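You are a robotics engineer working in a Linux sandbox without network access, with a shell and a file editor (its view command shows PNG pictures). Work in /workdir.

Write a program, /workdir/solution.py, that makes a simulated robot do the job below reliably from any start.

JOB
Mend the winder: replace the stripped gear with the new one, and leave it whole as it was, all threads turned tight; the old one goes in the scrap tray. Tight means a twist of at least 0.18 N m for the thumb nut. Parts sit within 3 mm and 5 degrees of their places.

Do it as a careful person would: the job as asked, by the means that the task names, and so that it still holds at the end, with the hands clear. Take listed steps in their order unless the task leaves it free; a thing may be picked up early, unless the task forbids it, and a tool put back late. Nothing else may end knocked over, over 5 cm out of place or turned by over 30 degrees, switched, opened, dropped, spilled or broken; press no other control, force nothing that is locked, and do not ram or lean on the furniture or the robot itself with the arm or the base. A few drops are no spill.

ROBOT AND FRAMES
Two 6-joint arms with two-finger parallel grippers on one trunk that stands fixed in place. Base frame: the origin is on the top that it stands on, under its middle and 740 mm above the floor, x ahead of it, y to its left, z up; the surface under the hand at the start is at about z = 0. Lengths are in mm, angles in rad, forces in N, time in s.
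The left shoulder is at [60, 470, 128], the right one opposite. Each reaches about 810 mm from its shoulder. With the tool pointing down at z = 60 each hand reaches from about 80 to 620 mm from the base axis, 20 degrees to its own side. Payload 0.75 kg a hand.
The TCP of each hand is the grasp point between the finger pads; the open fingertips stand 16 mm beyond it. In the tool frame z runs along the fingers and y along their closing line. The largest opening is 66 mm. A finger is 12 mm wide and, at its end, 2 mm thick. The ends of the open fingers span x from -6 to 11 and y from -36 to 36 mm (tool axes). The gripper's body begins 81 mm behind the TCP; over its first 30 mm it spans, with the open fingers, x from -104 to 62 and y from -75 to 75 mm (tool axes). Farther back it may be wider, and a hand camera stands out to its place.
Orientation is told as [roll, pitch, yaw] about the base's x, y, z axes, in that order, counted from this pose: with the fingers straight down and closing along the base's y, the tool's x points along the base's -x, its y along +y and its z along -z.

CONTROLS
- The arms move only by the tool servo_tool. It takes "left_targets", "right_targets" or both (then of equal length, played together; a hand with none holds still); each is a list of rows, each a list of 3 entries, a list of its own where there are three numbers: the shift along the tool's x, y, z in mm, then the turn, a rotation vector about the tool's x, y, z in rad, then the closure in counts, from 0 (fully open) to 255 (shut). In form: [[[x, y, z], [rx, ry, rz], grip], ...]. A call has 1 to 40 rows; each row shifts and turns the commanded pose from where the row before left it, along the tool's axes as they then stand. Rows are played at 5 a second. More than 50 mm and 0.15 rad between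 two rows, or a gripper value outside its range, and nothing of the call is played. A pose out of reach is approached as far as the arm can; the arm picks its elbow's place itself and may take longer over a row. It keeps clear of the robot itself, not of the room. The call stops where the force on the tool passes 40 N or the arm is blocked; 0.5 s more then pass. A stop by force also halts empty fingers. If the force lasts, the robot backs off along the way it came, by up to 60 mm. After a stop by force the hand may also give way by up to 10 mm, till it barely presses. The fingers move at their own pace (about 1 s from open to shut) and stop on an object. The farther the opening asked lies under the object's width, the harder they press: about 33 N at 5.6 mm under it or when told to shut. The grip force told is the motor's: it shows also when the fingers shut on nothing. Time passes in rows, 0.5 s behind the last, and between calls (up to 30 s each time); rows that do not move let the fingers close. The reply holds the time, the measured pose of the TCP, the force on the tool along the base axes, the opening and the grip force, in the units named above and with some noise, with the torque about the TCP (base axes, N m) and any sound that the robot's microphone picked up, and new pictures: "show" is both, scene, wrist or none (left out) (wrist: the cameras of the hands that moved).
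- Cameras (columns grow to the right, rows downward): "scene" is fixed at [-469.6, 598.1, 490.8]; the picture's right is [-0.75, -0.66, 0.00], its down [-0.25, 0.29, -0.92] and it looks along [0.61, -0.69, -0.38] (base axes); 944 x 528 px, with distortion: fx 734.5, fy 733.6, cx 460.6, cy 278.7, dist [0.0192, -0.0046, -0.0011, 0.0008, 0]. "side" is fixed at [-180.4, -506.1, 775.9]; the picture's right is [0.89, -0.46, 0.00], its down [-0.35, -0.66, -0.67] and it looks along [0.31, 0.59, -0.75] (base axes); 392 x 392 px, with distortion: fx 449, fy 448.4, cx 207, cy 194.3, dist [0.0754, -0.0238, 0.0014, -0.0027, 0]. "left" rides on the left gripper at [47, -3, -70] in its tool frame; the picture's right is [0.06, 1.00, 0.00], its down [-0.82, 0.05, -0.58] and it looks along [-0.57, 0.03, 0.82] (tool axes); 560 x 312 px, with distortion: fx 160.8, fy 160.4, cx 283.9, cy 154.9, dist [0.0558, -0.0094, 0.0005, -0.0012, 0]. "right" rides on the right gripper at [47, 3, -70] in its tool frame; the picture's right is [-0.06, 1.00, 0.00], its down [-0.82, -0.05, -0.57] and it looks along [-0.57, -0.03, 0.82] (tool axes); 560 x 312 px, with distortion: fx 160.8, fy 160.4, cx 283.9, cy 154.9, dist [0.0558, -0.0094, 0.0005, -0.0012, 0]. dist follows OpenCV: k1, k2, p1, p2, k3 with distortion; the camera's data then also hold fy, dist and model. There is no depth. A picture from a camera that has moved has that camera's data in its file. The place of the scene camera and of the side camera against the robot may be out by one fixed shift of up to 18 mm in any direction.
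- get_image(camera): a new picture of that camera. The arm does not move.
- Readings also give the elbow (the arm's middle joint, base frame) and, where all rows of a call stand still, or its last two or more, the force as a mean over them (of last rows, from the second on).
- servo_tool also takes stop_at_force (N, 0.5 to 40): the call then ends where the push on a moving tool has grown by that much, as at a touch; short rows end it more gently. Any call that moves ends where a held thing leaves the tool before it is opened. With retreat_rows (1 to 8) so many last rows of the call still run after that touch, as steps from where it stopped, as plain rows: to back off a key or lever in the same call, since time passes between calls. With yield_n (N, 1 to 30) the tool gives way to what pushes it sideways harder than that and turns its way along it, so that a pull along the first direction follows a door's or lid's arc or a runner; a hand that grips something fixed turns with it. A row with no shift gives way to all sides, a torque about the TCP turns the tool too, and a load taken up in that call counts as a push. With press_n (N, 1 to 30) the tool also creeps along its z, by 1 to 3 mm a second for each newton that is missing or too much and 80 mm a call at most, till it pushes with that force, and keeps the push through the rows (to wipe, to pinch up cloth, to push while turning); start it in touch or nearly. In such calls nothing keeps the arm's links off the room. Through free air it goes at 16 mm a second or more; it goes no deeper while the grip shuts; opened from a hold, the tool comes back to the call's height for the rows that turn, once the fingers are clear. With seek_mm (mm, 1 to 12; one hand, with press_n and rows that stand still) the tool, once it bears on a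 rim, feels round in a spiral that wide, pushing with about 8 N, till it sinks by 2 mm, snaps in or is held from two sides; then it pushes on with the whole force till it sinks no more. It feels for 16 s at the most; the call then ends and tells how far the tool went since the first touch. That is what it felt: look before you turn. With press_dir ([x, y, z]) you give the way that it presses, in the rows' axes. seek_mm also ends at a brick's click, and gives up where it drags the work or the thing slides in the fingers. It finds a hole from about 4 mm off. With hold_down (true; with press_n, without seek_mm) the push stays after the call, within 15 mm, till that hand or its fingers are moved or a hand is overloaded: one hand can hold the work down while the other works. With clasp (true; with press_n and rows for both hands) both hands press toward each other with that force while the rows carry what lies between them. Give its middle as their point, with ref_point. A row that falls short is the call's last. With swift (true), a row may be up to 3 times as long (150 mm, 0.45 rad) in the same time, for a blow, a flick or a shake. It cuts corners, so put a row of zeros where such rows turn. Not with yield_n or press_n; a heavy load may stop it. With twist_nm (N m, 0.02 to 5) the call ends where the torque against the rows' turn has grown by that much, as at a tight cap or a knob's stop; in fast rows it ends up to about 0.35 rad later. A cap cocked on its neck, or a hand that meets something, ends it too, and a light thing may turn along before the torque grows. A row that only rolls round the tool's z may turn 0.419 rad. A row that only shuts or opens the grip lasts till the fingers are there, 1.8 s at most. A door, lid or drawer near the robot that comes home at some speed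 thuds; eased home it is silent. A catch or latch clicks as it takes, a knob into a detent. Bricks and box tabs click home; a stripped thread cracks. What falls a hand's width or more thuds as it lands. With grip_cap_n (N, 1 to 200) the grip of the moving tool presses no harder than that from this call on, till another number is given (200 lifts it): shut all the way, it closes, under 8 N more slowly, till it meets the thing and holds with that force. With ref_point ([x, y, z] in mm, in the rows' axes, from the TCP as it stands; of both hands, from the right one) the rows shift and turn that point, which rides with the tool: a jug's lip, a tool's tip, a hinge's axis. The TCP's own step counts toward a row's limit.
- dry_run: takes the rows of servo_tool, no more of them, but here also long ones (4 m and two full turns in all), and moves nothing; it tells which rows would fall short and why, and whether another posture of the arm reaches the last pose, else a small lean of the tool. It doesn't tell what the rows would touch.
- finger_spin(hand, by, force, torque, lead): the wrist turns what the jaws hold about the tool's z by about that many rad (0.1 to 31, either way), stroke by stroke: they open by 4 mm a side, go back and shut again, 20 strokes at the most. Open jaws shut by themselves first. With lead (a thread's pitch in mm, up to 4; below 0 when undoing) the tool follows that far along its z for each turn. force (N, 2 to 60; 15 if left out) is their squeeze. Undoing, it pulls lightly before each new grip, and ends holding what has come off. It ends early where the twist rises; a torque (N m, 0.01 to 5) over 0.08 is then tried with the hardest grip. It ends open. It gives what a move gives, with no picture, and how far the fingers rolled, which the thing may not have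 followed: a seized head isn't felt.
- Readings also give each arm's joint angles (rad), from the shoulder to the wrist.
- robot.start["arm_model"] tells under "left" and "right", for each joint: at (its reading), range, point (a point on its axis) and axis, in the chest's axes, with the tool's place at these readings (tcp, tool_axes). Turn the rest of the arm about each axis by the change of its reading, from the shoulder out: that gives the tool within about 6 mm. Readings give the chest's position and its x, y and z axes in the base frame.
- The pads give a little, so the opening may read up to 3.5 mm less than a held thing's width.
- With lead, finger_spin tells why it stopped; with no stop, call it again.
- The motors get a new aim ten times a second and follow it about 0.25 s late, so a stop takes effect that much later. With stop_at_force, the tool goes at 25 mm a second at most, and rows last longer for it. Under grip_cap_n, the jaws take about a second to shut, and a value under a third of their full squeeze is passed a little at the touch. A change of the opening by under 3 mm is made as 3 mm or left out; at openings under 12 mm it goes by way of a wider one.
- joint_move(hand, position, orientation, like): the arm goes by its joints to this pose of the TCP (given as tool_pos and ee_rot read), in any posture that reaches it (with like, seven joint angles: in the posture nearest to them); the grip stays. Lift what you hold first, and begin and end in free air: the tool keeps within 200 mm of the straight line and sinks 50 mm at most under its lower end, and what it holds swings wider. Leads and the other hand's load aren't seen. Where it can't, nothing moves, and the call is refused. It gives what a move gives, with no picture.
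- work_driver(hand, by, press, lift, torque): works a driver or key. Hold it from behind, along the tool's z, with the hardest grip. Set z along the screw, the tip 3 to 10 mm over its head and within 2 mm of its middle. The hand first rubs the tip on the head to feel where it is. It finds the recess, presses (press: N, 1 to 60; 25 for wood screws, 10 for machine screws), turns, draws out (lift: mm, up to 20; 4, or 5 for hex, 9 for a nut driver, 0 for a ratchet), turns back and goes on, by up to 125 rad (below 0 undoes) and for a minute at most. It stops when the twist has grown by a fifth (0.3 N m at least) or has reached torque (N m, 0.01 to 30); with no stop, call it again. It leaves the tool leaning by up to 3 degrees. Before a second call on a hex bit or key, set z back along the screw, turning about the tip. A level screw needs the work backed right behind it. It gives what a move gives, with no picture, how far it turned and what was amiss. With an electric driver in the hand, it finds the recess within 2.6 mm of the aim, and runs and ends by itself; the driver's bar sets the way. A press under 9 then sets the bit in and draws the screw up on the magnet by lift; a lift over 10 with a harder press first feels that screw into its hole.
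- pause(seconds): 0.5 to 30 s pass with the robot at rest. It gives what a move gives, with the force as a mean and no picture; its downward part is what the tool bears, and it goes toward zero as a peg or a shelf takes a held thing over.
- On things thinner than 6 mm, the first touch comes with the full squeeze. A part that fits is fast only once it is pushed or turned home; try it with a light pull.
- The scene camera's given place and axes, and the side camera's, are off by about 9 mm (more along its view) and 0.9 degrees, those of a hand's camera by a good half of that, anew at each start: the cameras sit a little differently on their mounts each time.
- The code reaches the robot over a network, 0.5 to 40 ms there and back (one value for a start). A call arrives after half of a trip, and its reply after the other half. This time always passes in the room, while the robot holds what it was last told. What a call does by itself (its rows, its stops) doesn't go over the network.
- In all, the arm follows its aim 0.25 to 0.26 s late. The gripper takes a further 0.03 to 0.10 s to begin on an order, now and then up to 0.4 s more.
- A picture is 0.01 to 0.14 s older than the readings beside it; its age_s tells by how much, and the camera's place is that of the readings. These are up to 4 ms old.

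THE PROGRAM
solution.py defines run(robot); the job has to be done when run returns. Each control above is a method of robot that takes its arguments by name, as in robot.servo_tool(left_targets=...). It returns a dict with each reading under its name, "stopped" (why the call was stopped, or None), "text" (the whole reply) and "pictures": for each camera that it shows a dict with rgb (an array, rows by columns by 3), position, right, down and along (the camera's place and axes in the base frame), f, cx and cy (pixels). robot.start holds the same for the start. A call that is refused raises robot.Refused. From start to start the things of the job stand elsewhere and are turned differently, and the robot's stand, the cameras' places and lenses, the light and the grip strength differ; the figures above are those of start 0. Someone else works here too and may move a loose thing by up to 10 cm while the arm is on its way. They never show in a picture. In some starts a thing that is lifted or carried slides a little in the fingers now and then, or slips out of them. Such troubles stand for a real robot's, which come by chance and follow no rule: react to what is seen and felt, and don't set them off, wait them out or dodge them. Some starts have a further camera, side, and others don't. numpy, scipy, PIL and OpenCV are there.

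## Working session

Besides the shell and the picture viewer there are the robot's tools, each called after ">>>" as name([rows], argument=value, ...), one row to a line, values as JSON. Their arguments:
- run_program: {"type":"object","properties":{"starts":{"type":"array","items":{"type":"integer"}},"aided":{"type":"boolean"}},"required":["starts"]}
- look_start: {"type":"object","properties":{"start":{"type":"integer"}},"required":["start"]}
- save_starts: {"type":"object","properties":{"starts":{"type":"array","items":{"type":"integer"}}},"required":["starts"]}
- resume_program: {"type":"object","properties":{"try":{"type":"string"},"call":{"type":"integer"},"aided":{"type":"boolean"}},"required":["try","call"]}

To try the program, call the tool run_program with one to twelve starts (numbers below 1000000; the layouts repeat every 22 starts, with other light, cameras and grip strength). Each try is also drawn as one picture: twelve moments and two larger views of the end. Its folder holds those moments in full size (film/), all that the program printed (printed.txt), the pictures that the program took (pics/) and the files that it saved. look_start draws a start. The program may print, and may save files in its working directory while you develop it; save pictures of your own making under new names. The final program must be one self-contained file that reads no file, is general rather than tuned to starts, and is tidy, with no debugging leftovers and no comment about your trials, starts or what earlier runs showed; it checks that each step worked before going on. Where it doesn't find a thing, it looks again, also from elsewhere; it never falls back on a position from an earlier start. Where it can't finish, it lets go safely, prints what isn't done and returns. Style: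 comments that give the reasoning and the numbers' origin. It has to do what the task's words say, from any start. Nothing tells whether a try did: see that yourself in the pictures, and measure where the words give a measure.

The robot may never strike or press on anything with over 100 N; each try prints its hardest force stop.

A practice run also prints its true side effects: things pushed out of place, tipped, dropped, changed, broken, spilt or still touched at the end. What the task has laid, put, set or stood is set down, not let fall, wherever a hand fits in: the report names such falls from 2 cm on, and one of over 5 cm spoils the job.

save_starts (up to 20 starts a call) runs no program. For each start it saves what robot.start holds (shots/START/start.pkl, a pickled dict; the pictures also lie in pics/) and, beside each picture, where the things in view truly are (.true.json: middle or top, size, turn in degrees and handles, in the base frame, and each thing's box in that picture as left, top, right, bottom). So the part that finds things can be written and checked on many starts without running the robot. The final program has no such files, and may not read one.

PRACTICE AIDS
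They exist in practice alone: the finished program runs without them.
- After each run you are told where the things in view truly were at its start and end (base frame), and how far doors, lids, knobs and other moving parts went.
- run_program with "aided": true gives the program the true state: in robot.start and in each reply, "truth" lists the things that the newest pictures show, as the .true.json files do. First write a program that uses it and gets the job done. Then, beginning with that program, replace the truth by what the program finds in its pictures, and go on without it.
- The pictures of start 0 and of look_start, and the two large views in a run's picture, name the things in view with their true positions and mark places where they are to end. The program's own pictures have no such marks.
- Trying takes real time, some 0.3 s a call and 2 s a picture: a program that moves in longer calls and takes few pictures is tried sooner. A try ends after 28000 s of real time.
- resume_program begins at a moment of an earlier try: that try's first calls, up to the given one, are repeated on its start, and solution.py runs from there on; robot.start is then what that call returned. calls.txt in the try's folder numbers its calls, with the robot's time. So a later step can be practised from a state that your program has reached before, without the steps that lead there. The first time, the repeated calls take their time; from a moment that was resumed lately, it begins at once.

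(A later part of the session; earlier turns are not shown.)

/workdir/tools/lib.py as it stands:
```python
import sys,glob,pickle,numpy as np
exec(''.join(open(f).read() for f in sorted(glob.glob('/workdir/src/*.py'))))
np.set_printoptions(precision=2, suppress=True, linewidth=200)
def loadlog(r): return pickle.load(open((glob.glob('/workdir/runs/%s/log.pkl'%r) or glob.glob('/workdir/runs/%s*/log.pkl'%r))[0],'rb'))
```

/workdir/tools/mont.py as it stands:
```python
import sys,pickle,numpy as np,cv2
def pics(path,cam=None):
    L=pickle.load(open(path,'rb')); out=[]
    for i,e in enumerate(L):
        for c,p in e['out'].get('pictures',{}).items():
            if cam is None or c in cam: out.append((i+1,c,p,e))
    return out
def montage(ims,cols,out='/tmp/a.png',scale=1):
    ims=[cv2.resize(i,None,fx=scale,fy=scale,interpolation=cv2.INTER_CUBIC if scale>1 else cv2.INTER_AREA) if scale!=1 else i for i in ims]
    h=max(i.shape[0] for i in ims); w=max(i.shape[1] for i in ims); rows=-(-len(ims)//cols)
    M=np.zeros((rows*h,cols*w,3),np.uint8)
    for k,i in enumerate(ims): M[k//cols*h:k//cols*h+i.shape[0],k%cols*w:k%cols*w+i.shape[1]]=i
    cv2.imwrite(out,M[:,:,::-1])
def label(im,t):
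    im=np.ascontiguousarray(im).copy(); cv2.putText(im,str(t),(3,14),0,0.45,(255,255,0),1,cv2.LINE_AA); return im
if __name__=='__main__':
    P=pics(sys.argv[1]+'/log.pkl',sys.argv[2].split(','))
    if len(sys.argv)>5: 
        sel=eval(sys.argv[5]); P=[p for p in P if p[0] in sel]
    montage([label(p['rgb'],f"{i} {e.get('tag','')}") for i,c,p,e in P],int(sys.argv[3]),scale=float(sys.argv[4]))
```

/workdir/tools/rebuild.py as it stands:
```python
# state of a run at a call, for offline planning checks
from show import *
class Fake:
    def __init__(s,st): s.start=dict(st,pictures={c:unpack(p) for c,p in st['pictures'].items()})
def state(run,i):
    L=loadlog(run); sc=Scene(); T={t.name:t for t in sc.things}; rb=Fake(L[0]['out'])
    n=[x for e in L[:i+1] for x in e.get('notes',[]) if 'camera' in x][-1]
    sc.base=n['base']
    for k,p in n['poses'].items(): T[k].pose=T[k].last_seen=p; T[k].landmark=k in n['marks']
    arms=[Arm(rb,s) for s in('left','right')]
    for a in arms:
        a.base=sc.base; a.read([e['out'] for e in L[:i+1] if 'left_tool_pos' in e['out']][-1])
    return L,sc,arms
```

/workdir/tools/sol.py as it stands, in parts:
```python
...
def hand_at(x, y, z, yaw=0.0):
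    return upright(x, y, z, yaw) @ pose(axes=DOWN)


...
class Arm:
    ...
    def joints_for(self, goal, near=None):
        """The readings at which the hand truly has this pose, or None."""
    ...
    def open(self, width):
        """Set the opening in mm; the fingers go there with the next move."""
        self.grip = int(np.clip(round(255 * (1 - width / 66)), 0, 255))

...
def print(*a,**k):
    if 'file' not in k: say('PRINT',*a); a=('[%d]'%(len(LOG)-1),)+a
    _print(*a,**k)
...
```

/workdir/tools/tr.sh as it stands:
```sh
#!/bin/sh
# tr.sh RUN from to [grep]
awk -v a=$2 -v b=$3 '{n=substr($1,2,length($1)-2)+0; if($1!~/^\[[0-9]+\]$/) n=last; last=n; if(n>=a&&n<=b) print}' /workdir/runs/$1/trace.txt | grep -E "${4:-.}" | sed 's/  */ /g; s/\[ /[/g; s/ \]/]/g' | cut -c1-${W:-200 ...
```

```bash
cd /workdir; W=200 tools/tr.sh 022_start28 205 250 'grasp|settle|dip|touch|roll|PRINT|track|seek|>|move' | head -48; grep -h -A3 "\] dip" runs/022_*/trace.txt | grep -A3 -E "dip.* w 2[456]\..* load \[.* 6[4-8]\.[0-9]\]" | grep -E "dip|touch|roll -5" | sed 's/  */ /g; s/\[ /[/g' | awk '{printf "%s %s | ", $2, substr($0, index($0,"load"))} /roll/{print ""}' | head -24
```

```text
[206] move 1 miss [-0.3 -0.9 2.5] hand [2. -0.8 120.8] yaw 0.79 w 43.2 F [0. 0. -8.] Tz -0.04
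[206] fix l True 0.78/106 hand [2. -0.8 120.8] yaw 0.79 moved [0. -0. 0.] 0.0deg
[206] track cover True 0.88/167 [0.4 -0.5 16.8] yaw 0.1 tilt 0.3 | TRUE [0. 14. 37.] yaw 0 tilt 0 z [16.0, 59.0]
[207] move 2 miss [-3.3 2.2 -3.8] hand [109.9 -83.6 69.6] yaw 1.04 w 40.2 F [-3.5 4.3 3.4] Tz 0.00
[207] fix l True 0.87/213 hand [109.3 -83.2 69.8] yaw 1.04 moved [-0.6 0.4 0.2] 0.1deg
[207] track thumb nut True 0.98/75 [112.9 -86.2 -1.] yaw -90.0 tilt 0.3 | TRUE [113. -87. 6.] yaw -7 tilt 0 z [0.0, 12.0]
[208] move 1 miss [1.2 0.4 0.2] hand [114.2 -85.6 36.7] yaw 1.05 w 40.2 F [1.7 -2.8 5.6] Tz 0.04
[208] fix l True 0.73/93 hand [114.6 -86. 36.5] yaw 1.05 moved [0.4 -0.4 -0.2] 0.0deg
[208] track thumb nut True 0.93/76 [113.4 -86. -0.8] yaw -90.0 tilt 1.0 | TRUE [113. -87. 6.] yaw -7 tilt 0 z [0.0, 12.0]
[208] settle 0.6 hand [114.6 -86. 36.5] yaw 1.05 w 40.2 F [1.7 -2.8 5.6] Tz 0.04
[209] move 1 miss [-0.3 0.2 -0.6] hand [113.3 -85.6 18.1] yaw 1.04 w 40.2 F [0.4 -3.6 4.9] Tz 0.03
[209] fix l True 0.78/58 hand [113.5 -85.5 18.2] yaw 1.04 moved [0.2 0.1 0.1] 0.0deg
[209] track thumb nut True 0.88/76 [113.6 -85.9 -0.8] yaw -90.0 tilt 1.6 | TRUE [113. -87. 6.] yaw -7 tilt 0 z [0.0, 12.0]
[209] settle 0.8 hand [113.5 -85.5 18.2] yaw 1.04 w 40.2 F [0.4 -3.6 4.9] Tz 0.03
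[211] move 1 miss [-0.6 1. -5.2] hand [113.4 -84.2 28.2] yaw 1.04 w 25.8 F [-1.6 1.3 -8.4] Tz 0.04 load [112.9 -84.7 9.9]
[211] fix l True 0.82/76 hand [113.4 -84.2 28.3] yaw 1.04 moved [0. 0. 0.1] 0.0deg
[211] grasp thumb nut 0.99 in hand [0.5 0. 18.5] lean [-1.9 0.] w 25.8 load [112.8 -84.8 9.9] yaw -90.1 tilt 2.8 | TRUE [112. -85. 17.] yaw -7 tilt 1 z [11.0, 23.0]
[212] move 2 miss [0.1 -1.3 0.9] hand [0.1 -1.4 105.4] yaw 1.68 w 25.8 F [8.6 -11.2 -0.4] Tz 0.03 load [0.2 -1.4 86.9]
[212] fix l True 0.80/263 hand [-0.5 -1.2 105.] yaw 1.68 moved [-0.7 0.2 -0.4] 0.1deg
[212] grasp thumb nut 0.97 in hand [0.5 -0.1 18.2] lean [-1.6 0.1] w 25.8 load [-0.4 -1.2 86.8] yaw -53.5 tilt 0.3 | TRUE [0. -2. 93.] yaw 29 tilt 3 z [86.0, 100.0]
[213] move 1 miss [-1.1 -1. -0.] hand [-1.2 -1. 90.2] yaw 1.68 w 25.8 F [0.8 -1.6 6.4] Tz 0.05 load [-1.1 -1. 72.]
[213] fix l True 0.77/260 hand [-1.3 -1. 90.1] yaw 1.68 moved [-0.1 -0. -0.1] 0.0deg
[213] grasp thumb nut 0.96 in hand [0.5 -0. 18.3] lean [-1.5 0.] w 25.8 load [-1.3 -1. 71.8] yaw -53.5 tilt 0.1 | TRUE [-1. -2. 78.] yaw 29 tilt 3 z [72.0, 85.0]
[215] settle 0.6 hand [0.2 -0.5 91.7] yaw 1.68 w 25.8 F [-3.5 5.4 -4.3] Tz 0.04 load [0.2 -0.6 73.3]
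[216] dip 8.3 hand [-0.1 -0.3 85.7] yaw 1.68 w 24.0 F [-3.9 5. 3.6] Tz 0.03 load [-0.2 -0.2 67.3]
[217] touch 9.3 hand [-0. -0.4 85.6] yaw 1.68 w 24.0 F [-1.9 1.2 11.5] Tz 0.04 load [-0.1 -0.3 67.2]
[218] roll -5.51 True hand [-2.7 -3.9 83.2] yaw 2.46 w 20.7 F [-6.2 1.8 5.7] Tz 0.04 load [-2.6 -3.7 64.9]
[219] move 1 miss [0.6 -0.8 0.1] hand [-2. -4.7 91.3] yaw 2.46 w 20.7 F [-0.6 0.3 -8.6] Tz 0.03 load [-1.9 -4.6 72.9]
[219] PRINT While screwing the thumb nut tight: the thumb nut has not caught the thread.
[221] move 1 miss [-0.1 -0.4 0.6] hand [-1.8 -5.1 102.9] yaw 2.46 w 20.7 F [-1.4 0.3 -7.3] Tz 0.01 load [-1.6 -5. 84.6]
[221] fix l True 0.82/224 hand [-1.4 -4.5 103.2] yaw 2.46 moved [0.4 0.6 0.2] 0.1deg
[221] grasp thumb nut 0.44 in hand [0.5 -0. 18.3] lean [-1.5 0.] w 20.7 load [-1.2 -4.5 84.8] yaw -9.0 tilt 0.4 | TRUE [-10. 2. 91.] yaw 108 tilt 17 z [80.0, 102.0]
[223] move 1 miss [1.5 -0.1 1.1] hand [1.4 -0. 105.5] yaw 1.68 w 20.7 F [-6.6 10.2 -3.7] Tz -0.11 load [1.4 -0.1 87.1]
[223] fix l True 0.76/262 hand [0.9 0.2 105.5] yaw 1.68 moved [-0.6 0.2 0.] 0.1deg
[223] grasp thumb nut 0.44 in hand [0.5 -0. 18.3] lean [-1.5 0.] w 20.7 load [0.8 0.1 87.1] yaw -53.7 tilt 0.2 | TRUE [0. 11. 93.] yaw 63 tilt 18 z [82.0, 105.0]
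[224] move 1 miss [0.7 0.6 0.8] hand [0.6 0.6 91.2] yaw 1.68 w 20.7 F [1.3 -0.5 4.8] Tz 0.05 load [0.6 0.5 72.8]
[224] fix l True 0.32/269 hand [0.8 0.5 91.4] yaw 1.68 moved [0.2 -0.2 0.2] 0.1deg
[224] grasp thumb nut 0.56 in hand [-2.9 0. 18.6] lean [14.9 0.] w 20.7 load [0.3 3.7 72.8] yaw -55.6 tilt 16.4 | TRUE [0. 11. 79.] yaw 63 tilt 17 z [67.0, 90.0]
[225] > stopped in row 4 (left hand): the held thing left the tool; the commanded pose is now the measured one
[225] PRINT While screwing the thumb nut tight: the thumb nut slipped out of the fingers.
[228] move 1 miss [0.5 -0.8 1.8] hand [4.6 4.1 154.9] yaw 1.71 w 14.1 F [0.7 0.5 -7.9] Tz -0.03
[228] fix l True 0.86/367 hand [4.3 4.2 154.4] yaw 1.71 moved [-0.3 0. -0.5] 0.2deg
[229] move 1 miss [0. -0.4 0.2] hand [-9.6 2. 180.2] yaw 0.00 w 14.1 F [6.5 -10.5 0.8] Tz 0.01
[229] fix l True 0.80/534 hand [-9.8 1.4 180.3] yaw 0.00 moved [-0.2 -0.6 0.1] 0.1deg
[229] track thumb nut True 1.00/59 [-2.2 30.9 43.4] yaw 0.0 tilt 0.1 | TRUE [-2. 31. 50.] yaw -141 tilt 0 z [44.0, 56.0]
[230] move 1 miss [1.9 -1.5 0.4] hand [-0.4 29.4 118.3] yaw -1.05 w 39.9 F [0.5 -2.6 5.8] Tz 0.07
[230] fix l True 0.87/314 hand [-0.7 29.4 117.9] yaw -1.05 moved [-0.3 -0.1 -0.4] 0.1deg
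[230] track thumb nut True 0.90/76 [-2.5 30.9 43.7] yaw -0.0 tilt 0.4 | TRUE [-2. 31. 50.] yaw -141 tilt 0 z [44.0, 56.0]
dip load [-0.2 0.4 65.1] | touch load [-0.1 0.4 65. ] | roll load [-0.1 0.9 61.9] | 
dip load [-0.1 -0.7 65.6] | touch load [-0.2 -0.8 65.6] | roll load [0.7 -1.1 62.5] | 
dip load [0.4 -0.1 66.5] | touch load [0.5 -0.3 66.2] | roll load [0.3 -0.1 59.2] | 
dip load [0.6 -0. 66.1] | touch load [0.6 -0. 66.1] | roll load [-1.9 -3.8 66.4] | 
dip load [0.4 -0.1 66.8] | touch load [0.2 0. 66.1] | roll load [-0.1 0.1 61.9] | 
dip load [-0.4 0.9 65.5] | touch load [0.1 0.4 60.7] | roll load [-0.6 -0.1 57.6] | 
dip load [-0.2 0.5 65.7] | touch load [0.1 0.7 57.8] | roll load [0. 1. 57.6] | 
dip load [0.3 -0.4 66.1] | touch load [0.4 -0.1 65.7] | roll load [-0.1 0.8 59.7] | 
dip load [-0. -0.4 65.8] | touch load [-0. -0.4 65.7] | roll load [0. -0.1 63. ] | 
dip load [0.2 -0.7 65.4] | touch load [0.2 -0.7 65.4] | roll load [1. -0. 62.9] | 
dip load [-0.1 -0.2 65.3] | touch load [-0.1 -0.2 65.3] | roll load [-0.4 -0.1 63.9] | 
dip load [0.3 -0.7 65.8] | touch load [0.3 -0.7 65.7] | roll load [0.4 0.1 62.8] | 
dip load [-0.2 -0.2 67.3] | touch load [-0.1 -0.3 67.2] | roll load [-2.6 -3.7 64.9] | 
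dip load [-0.2 -0.1 65.4] | touch load [-0.2 -0.1 65.4] | roll load [-0. 0.1 62.4] | 
dip load [-0.4 -0.4 65.8] | touch load [-0.3 -0.3 65.8] | roll load [-0.3 -0.2 62.5] | 
dip load [-0.6 0.3 65.4] | touch load [-0.6 0.3 65.4] | roll load [-0.6 0.4 63.2] | 
```

```bash
cd /workdir/tools; python3 show.py 022_start15 "[186,190,191,199,202,203,204,211]" 4 3.2 230,70,335,185 raw
```

```text
(no output)
```

View /tmp/a.png

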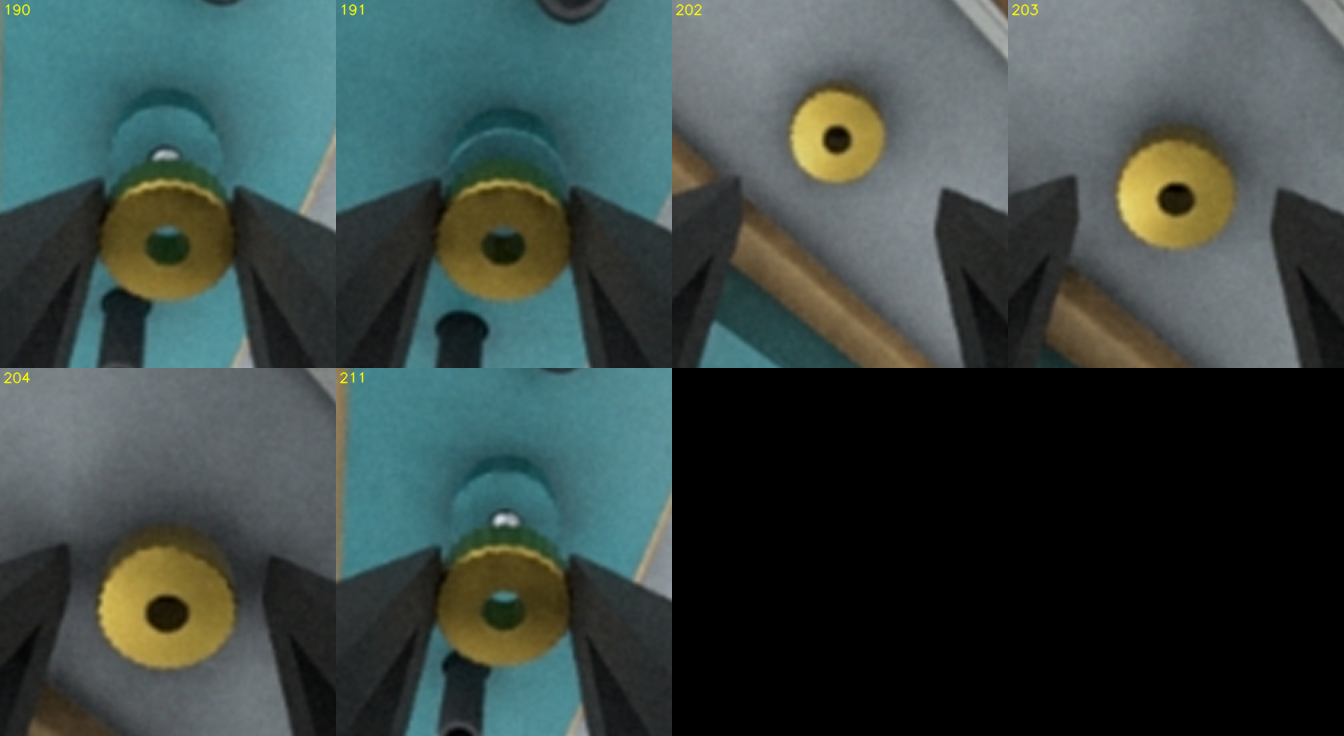

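```bash
cd /workdir; W=200 tools/tr.sh 022_start18 106 118 'grasp|PRINT|track|>|move|fingers'; echo; W=200 tools/tr.sh 022_start29 296 303 'track|PRINT'; W=200 tools/tr.sh 022_start1 160 169 'track new|PRINT'; cd tools; cat > t.py <<'E'
import re,glob,numpy as np,pickle
rows=[]
for f in glob.glob('/workdir/runs/022_*/trace.txt'):
    for l in open(f):
        m=re.match(r'\[(\d+)\] move (\d) miss \[([^\]]*)\] hand \[([^\]]*)\]',l)
        if m and int(m[2])>=2: rows.append([float(x) for x in m[3].split()])
a=np.array(rows); a=a[np.abs(a).max(1)<50]
print(len(a),np.percentile(a[:,2],[0,1,5,25,50,75,95,100]),np.percentile(np.hypot(a[:,0],a[:,1]),[50,90,99,100]))
E
python3 t.py; grep -h band /workdir/runs/022_start{1,15,20}/trace.txt | cut -c1-130
```

```text
[106] move 1 miss [-1.1 0. -4.5] hand [-111.8 -56.6 68.3] yaw -0.39 w 39.7 F [0.5 3.3 -9.1] Tz -0.03
[106] fix l True 0.88/188 hand [-111.2 -56.9 68.2] yaw -0.39 moved [0.6 -0.2 -0.1] 0.2deg
[106] track thumb nut True 0.96/75 [-108.2 -58.3 -1.] yaw -161.9 tilt 0.8 | TRUE [-108. -58. 6.] yaw -77 tilt 0 z [0.0, 12.0]
[107] move 1 miss [0.9 0.8 -2.4] hand [2.3 2.2 115.4] yaw 0.79 w 42.7 F [-1.5 1.9 -8.] Tz -0.04
[107] fix l True 0.82/269 hand [2. 1.5 115.6] yaw 0.79 moved [-0.3 -0.7 0.2] 0.1deg
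[108] move 1 miss [-0.1 0.8 0.4] hand [1.3 2.2 81.2] yaw 0.79 w 42.7 F [1.4 -3.4 6.8] Tz -0.02
[108] fix l True 0.74/246 hand [1.5 2.2 81.2] yaw 0.79 moved [0.3 -0. 0.1] 0.0deg
[109] move 1 miss [-0.2 0.2 -0.1] hand [1.2 1.6 62.7] yaw 0.79 w 42.7 F [2.4 -3.4 5.7] Tz 0.05
[109] fix l True 0.77/226 hand [1.5 1.8 62.7] yaw 0.79 moved [0.3 0.1 -0.1] 0.0deg
[110] fingers 0 gf 32.6 hand [1.4 2. 61.4] yaw 0.78 w 27.2 F [2. -1.9 7.8] Tz 0.04
[111] > stopped in row 9 (left hand): the held thing left the tool; the commanded pose is now the measured one
[111] PRINT While taking the cover off: the cover slipped out of the fingers.
[113] fingers 14.0 gf 0.0 hand [2. 2.5 107.5] yaw 0.78 w 14.0 F [-1.4 2.4 1.5] Tz -0.03
[114] move 1 miss [0.5 0.8 1.4] hand [2.4 3.3 163.8] yaw 0.78 w 14.0 F [0.7 2.4 -8.9] Tz -0.02
[114] fix l True 0.81/147 hand [2. 3.3 163.8] yaw 0.78 moved [-0.5 -0. -0.1] 0.1deg
[115] move 1 miss [-1.4 0.8 3.2] hand [-16.3 0.9 183.2] yaw 0.02 w 14.0 F [-0.4 -0.8 -7.1] Tz 0.01
[115] fix l True 0.88/245 hand [-16.3 0.8 183.6] yaw 0.02 moved [-0. -0.1 0.4] 0.1deg
[115] track cover True 0.91/214 0.91/214 0.78/222 0.71/215 [0.2 0. 16.4] yaw 1.4 tilt 0.3 | TRUE [0. 15. 37.] yaw 1 tilt 0 z [16.0, 59.0]
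[116] move 1 miss [0.6 0.7 0.8] hand [2. -0.4 118.8] yaw -0.76 w 43.0 F [-0.5 -3.2 6.3] Tz 0.02
[116] fix l True 0.76/124 hand [2.3 -0.6 118.7] yaw -0.76 moved [0.4 -0.2 -0.1] 0.2deg
[116] track cover True 0.94/149 [0.2 0.2 16.5] yaw 1.5 tilt 0.3 | TRUE [0. 15. 37.] yaw 1 tilt 0 z [16.0, 59.0]
[117] move 1 miss [0.3 0.9 0.5] hand [1.7 -0.2 81.6] yaw -0.76 w 43.0 F [1.6 -3.1 6.9] Tz 0.00
[117] fix l True 0.43/82 hand [2. -0.2 81.7] yaw -0.76 moved [0.2 -0. 0.1] 0.1deg
[117] track cover True 0.80/134 [0. 0.2 16.4] yaw 1.5 tilt 0.3 | TRUE [0. 15. 37.] yaw 1 tilt 0 z [16.0, 59.0]
[118] move 1 miss [0.7 0.2 -0.7] hand [1.9 -1. 62.2] yaw -0.76 w 43.0 F [2.8 -3.6 6.1] Tz 0.01
[118] fix l True 0.72/87 hand [1.4 -1. 62.2] yaw -0.76 moved [-0.5 0. -0.1] 0.1deg
[118] track cover True 0.80/123 [-0. 0. 16.6] yaw 1.5 tilt 0.0 | TRUE [0. 15. 37.] yaw 1 tilt 0 z [16.0, 59.0]

[299] track crank True 0.87/156 [-0.3 60.2 64.5] yaw -0.3 tilt 0.6 | TRUE [0. 81. 88.] yaw 0 tilt 0 z [64.0, 111.0]
[300] track yarn cone True 0.82/184 [-130.3 -133.5 -1.1] yaw -0.2 tilt 0.4 | TRUE [-130. -134. 41.] yaw 0 tilt 0 z [0.0, 81.0]
[301] track yarn cone True 0.83/174 [-134.1 -134.2 4.] yaw -0.2 tilt 1.4 | TRUE [-130. -134. 41.] yaw 0 tilt 0 z [0.0, 81.0]
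[301] PRINT While fitting the yarn cone: the yarn cone has moved.
[166] track new gear True 0.76/169 [-160. -137.7 4.9] yaw 6.2 tilt 1.0 | TRUE [-154. -138. 11.] yaw 115 tilt 0 z [0.0, 22.0]
[167] track new gear True 0.39/148 0.77/149 [-153.7 -139.9 5.2] yaw 7.7 tilt 1.3 | TRUE [-154. -138. 11.] yaw 115 tilt 0 z [0.0, 22.0]
[167] PRINT While fitting the new gear: the new gear has moved.
134 [-17.1   -10.848  -3.905  -1.275  -0.1     1.175   2.97    6.1  ] [1.1531829  2.60595338 4.23974954 5.        ]
[355] band [[[0.003, 0.004], [-0.036, 0.005], [-0.017, -0.002], [-0.003, -0.0], [-0.002, 0.005], [0.002, 0.006]], [[-0.003, 0.002]
[298] band [[[-0.002, 0.002], [-0.027, 0.003], [-0.01, 0.002], [-0.001, 0.001], [-0.006, 0.001], [-0.001, -0.001]], [[-0.005, 0.00
[305] band [[[-0.002, 0.004], [-0.037, 0.001], [-0.015, 0.003], [-0.001, 0.003], [-0.002, 0.004], [-0.0, 0.006]], [[-0.005, 0.002]
```

```bash
cd /workdir/tools; cat > t.py <<'E'
from rebuild import *
import re
for run,i in (('022_start1',18),('021_start1',22)):
    L,sc,arms=state(run,i); a=arms[0]
    print(run,np.round([r[0] for r in L[i]['args']['left_targets']],1).tolist(), L[i]['out']['t']-L[i-1]['out']['t'])
    for k in (i-1,i): print(L[k]['out']['left_joint angles'],L[k]['out']['left_tool_pos'])
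for f in glob.glob('/workdir/runs/022_*/trace.txt'):
    for l in open(f):
        m=re.match(r'\[(\d+)\] move (\d) miss \[([^\]]*)\] hand \[([^\]]*)\]',l)
        if m and int(m[2])>=2 and float(m[3].split()[2])<-4: print(f[14:26],l[:150].strip())
E
python3 t.py
```

```text
022_start1 [[0.1, 0.6, 7.9], [0.1, -0.2, -11.5], [-16.2, -2.7, 13.6], [-28.1, -5.7, -0.2], [-27.8, -5.8, -0.2], [-28.1, -5.6, -0.2], [-14.0, -2.7, -0.1], [2.3, 0.1, 3.1], [-0.2, 0.3, 24.1], [-0.3, 0.2, 24.0], [0.4, 1.3, 27.6], [0.0, 0.0, 0.0]] 7.899999999999999
[1.068, 0.421, 0.0, 1.25, 0.012, 1.482, 1.134] [286.2, 54.2, 148.1]
[0.897, 0.801, 0.0, 0.86, 0.014, 1.517, 0.969] [400.2, 40.0, 67.2]
021_start1 [[-0.5, -0.2, 15.3], [-14.4, -3.5, 2.4], [-28.0, -6.0, 1.8], [-27.9, -6.0, 1.8], [-27.9, -5.9, 1.7], [-13.9, -2.9, 0.9], [1.9, 1.4, -2.2], [-0.3, 0.3, 20.0], [-0.3, 0.3, 20.0], [0.4, 1.8, 29.4], [0.0, 0.0, 0.0]] 8.0
[1.068, 0.412, 0.0, 1.246, 0.019, 1.485, 1.14] [284.9, 53.5, 153.8]
[0.901, 0.775, 0.0, 0.85, 0.024, 1.532, 0.974] [397.8, 37.0, 84.8]
022_start17/ [18] move 3 miss [-0.5  0.9 -7.9] hand [  -8.9 -182.7   77.6] yaw 0.63 w 31.0 F [  4.9 -10.4   2.8] Tz -0.05 load [ -11.1 -182.6   10.1]
022_start17/ [123] move 3 miss [-3.9  0.9 -4.1] hand [-119.9 -110.4   79.7] yaw -0.21 w 37.9 F [-0.5 -3.8  5.6] Tz 0.01
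022_start29/ [126] move 4 miss [ 1.6  0.3 -7.9] hand [  11.4 -212.3   75.3] yaw -0.15 w 37.8 F [ 2.9 -4.9  5.1] Tz 0.00
022_start18/ [298] move 3 miss [ 0.6 -1.2 -4.8] hand [  2.4 -46.1 152.4] yaw 0.00 w 30.8 F [  8.4 -18.6   3. ] Tz -0.03 load [  0.6 -45.5  83.2]
022_start15/ [18] move 4 miss [ -0.    0.7 -12.3] hand [ -19.9 -189.7   74.1] yaw -0.00 w 31.0 F [ 3.  -8.4  1.3] Tz 0.01 load [ -22.1 -188.3    5.8]
022_start1/t [18] move 3 miss [  0.3   2.3 -17.1] hand [115.7 -59.3  68.6] yaw -0.00 w 31.0 F [ 15.6 -20.5   6.6] Tz 0.00 load [112.4 -57.6   0.9]
022_start20/ [123] move 3 miss [-0.  -3.3 -7.3] hand [ -90.1 -228.6   76.1] yaw -0.05 w 37.8 F [ 0.1 -3.3  5.7] Tz 0.00
```

```bash
cd /workdir/tools; cat > t.py <<'E'
from rebuild import *
L,sc,arms=state('022_start1',17); a=arms[0]
np.set_printoptions(precision=3)
for z in (150,130,110,90,70,50,30):
    print(z,a.joints_for(hand_at(115,-61,z)), a.joints_for(hand_at(0,0,z))[1:3], a.joints_for(hand_at(-100,130,z))[1:3])
E
python3 t.py
```

```text
150 [0.899 0.779 0.624 0.001 1.739 0.91 ] [0.272 1.47 ] [-0.25   2.104]
130 [0.899 0.761 0.724 0.001 1.657 0.91 ] [0.286 1.518] [-0.228  2.153]
110 [0.899 0.755 0.802 0.001 1.585 0.91 ] [0.303 1.561] [-0.201  2.199]
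90 [0.899 0.757 0.865 0.001 1.52  0.91 ] [0.324 1.599] [-0.169  2.24 ]
70 [0.899 0.765 0.916 0.001 1.46  0.91 ] [0.349 1.633] [-0.131  2.278]
50 [0.899 0.779 0.959 0.001 1.404 0.91 ] [0.377 1.662] [-0.087  2.311]
30 [0.899 0.797 0.994 0.001 1.352 0.91 ] [0.408 1.686] [-0.038  2.34 ]
```

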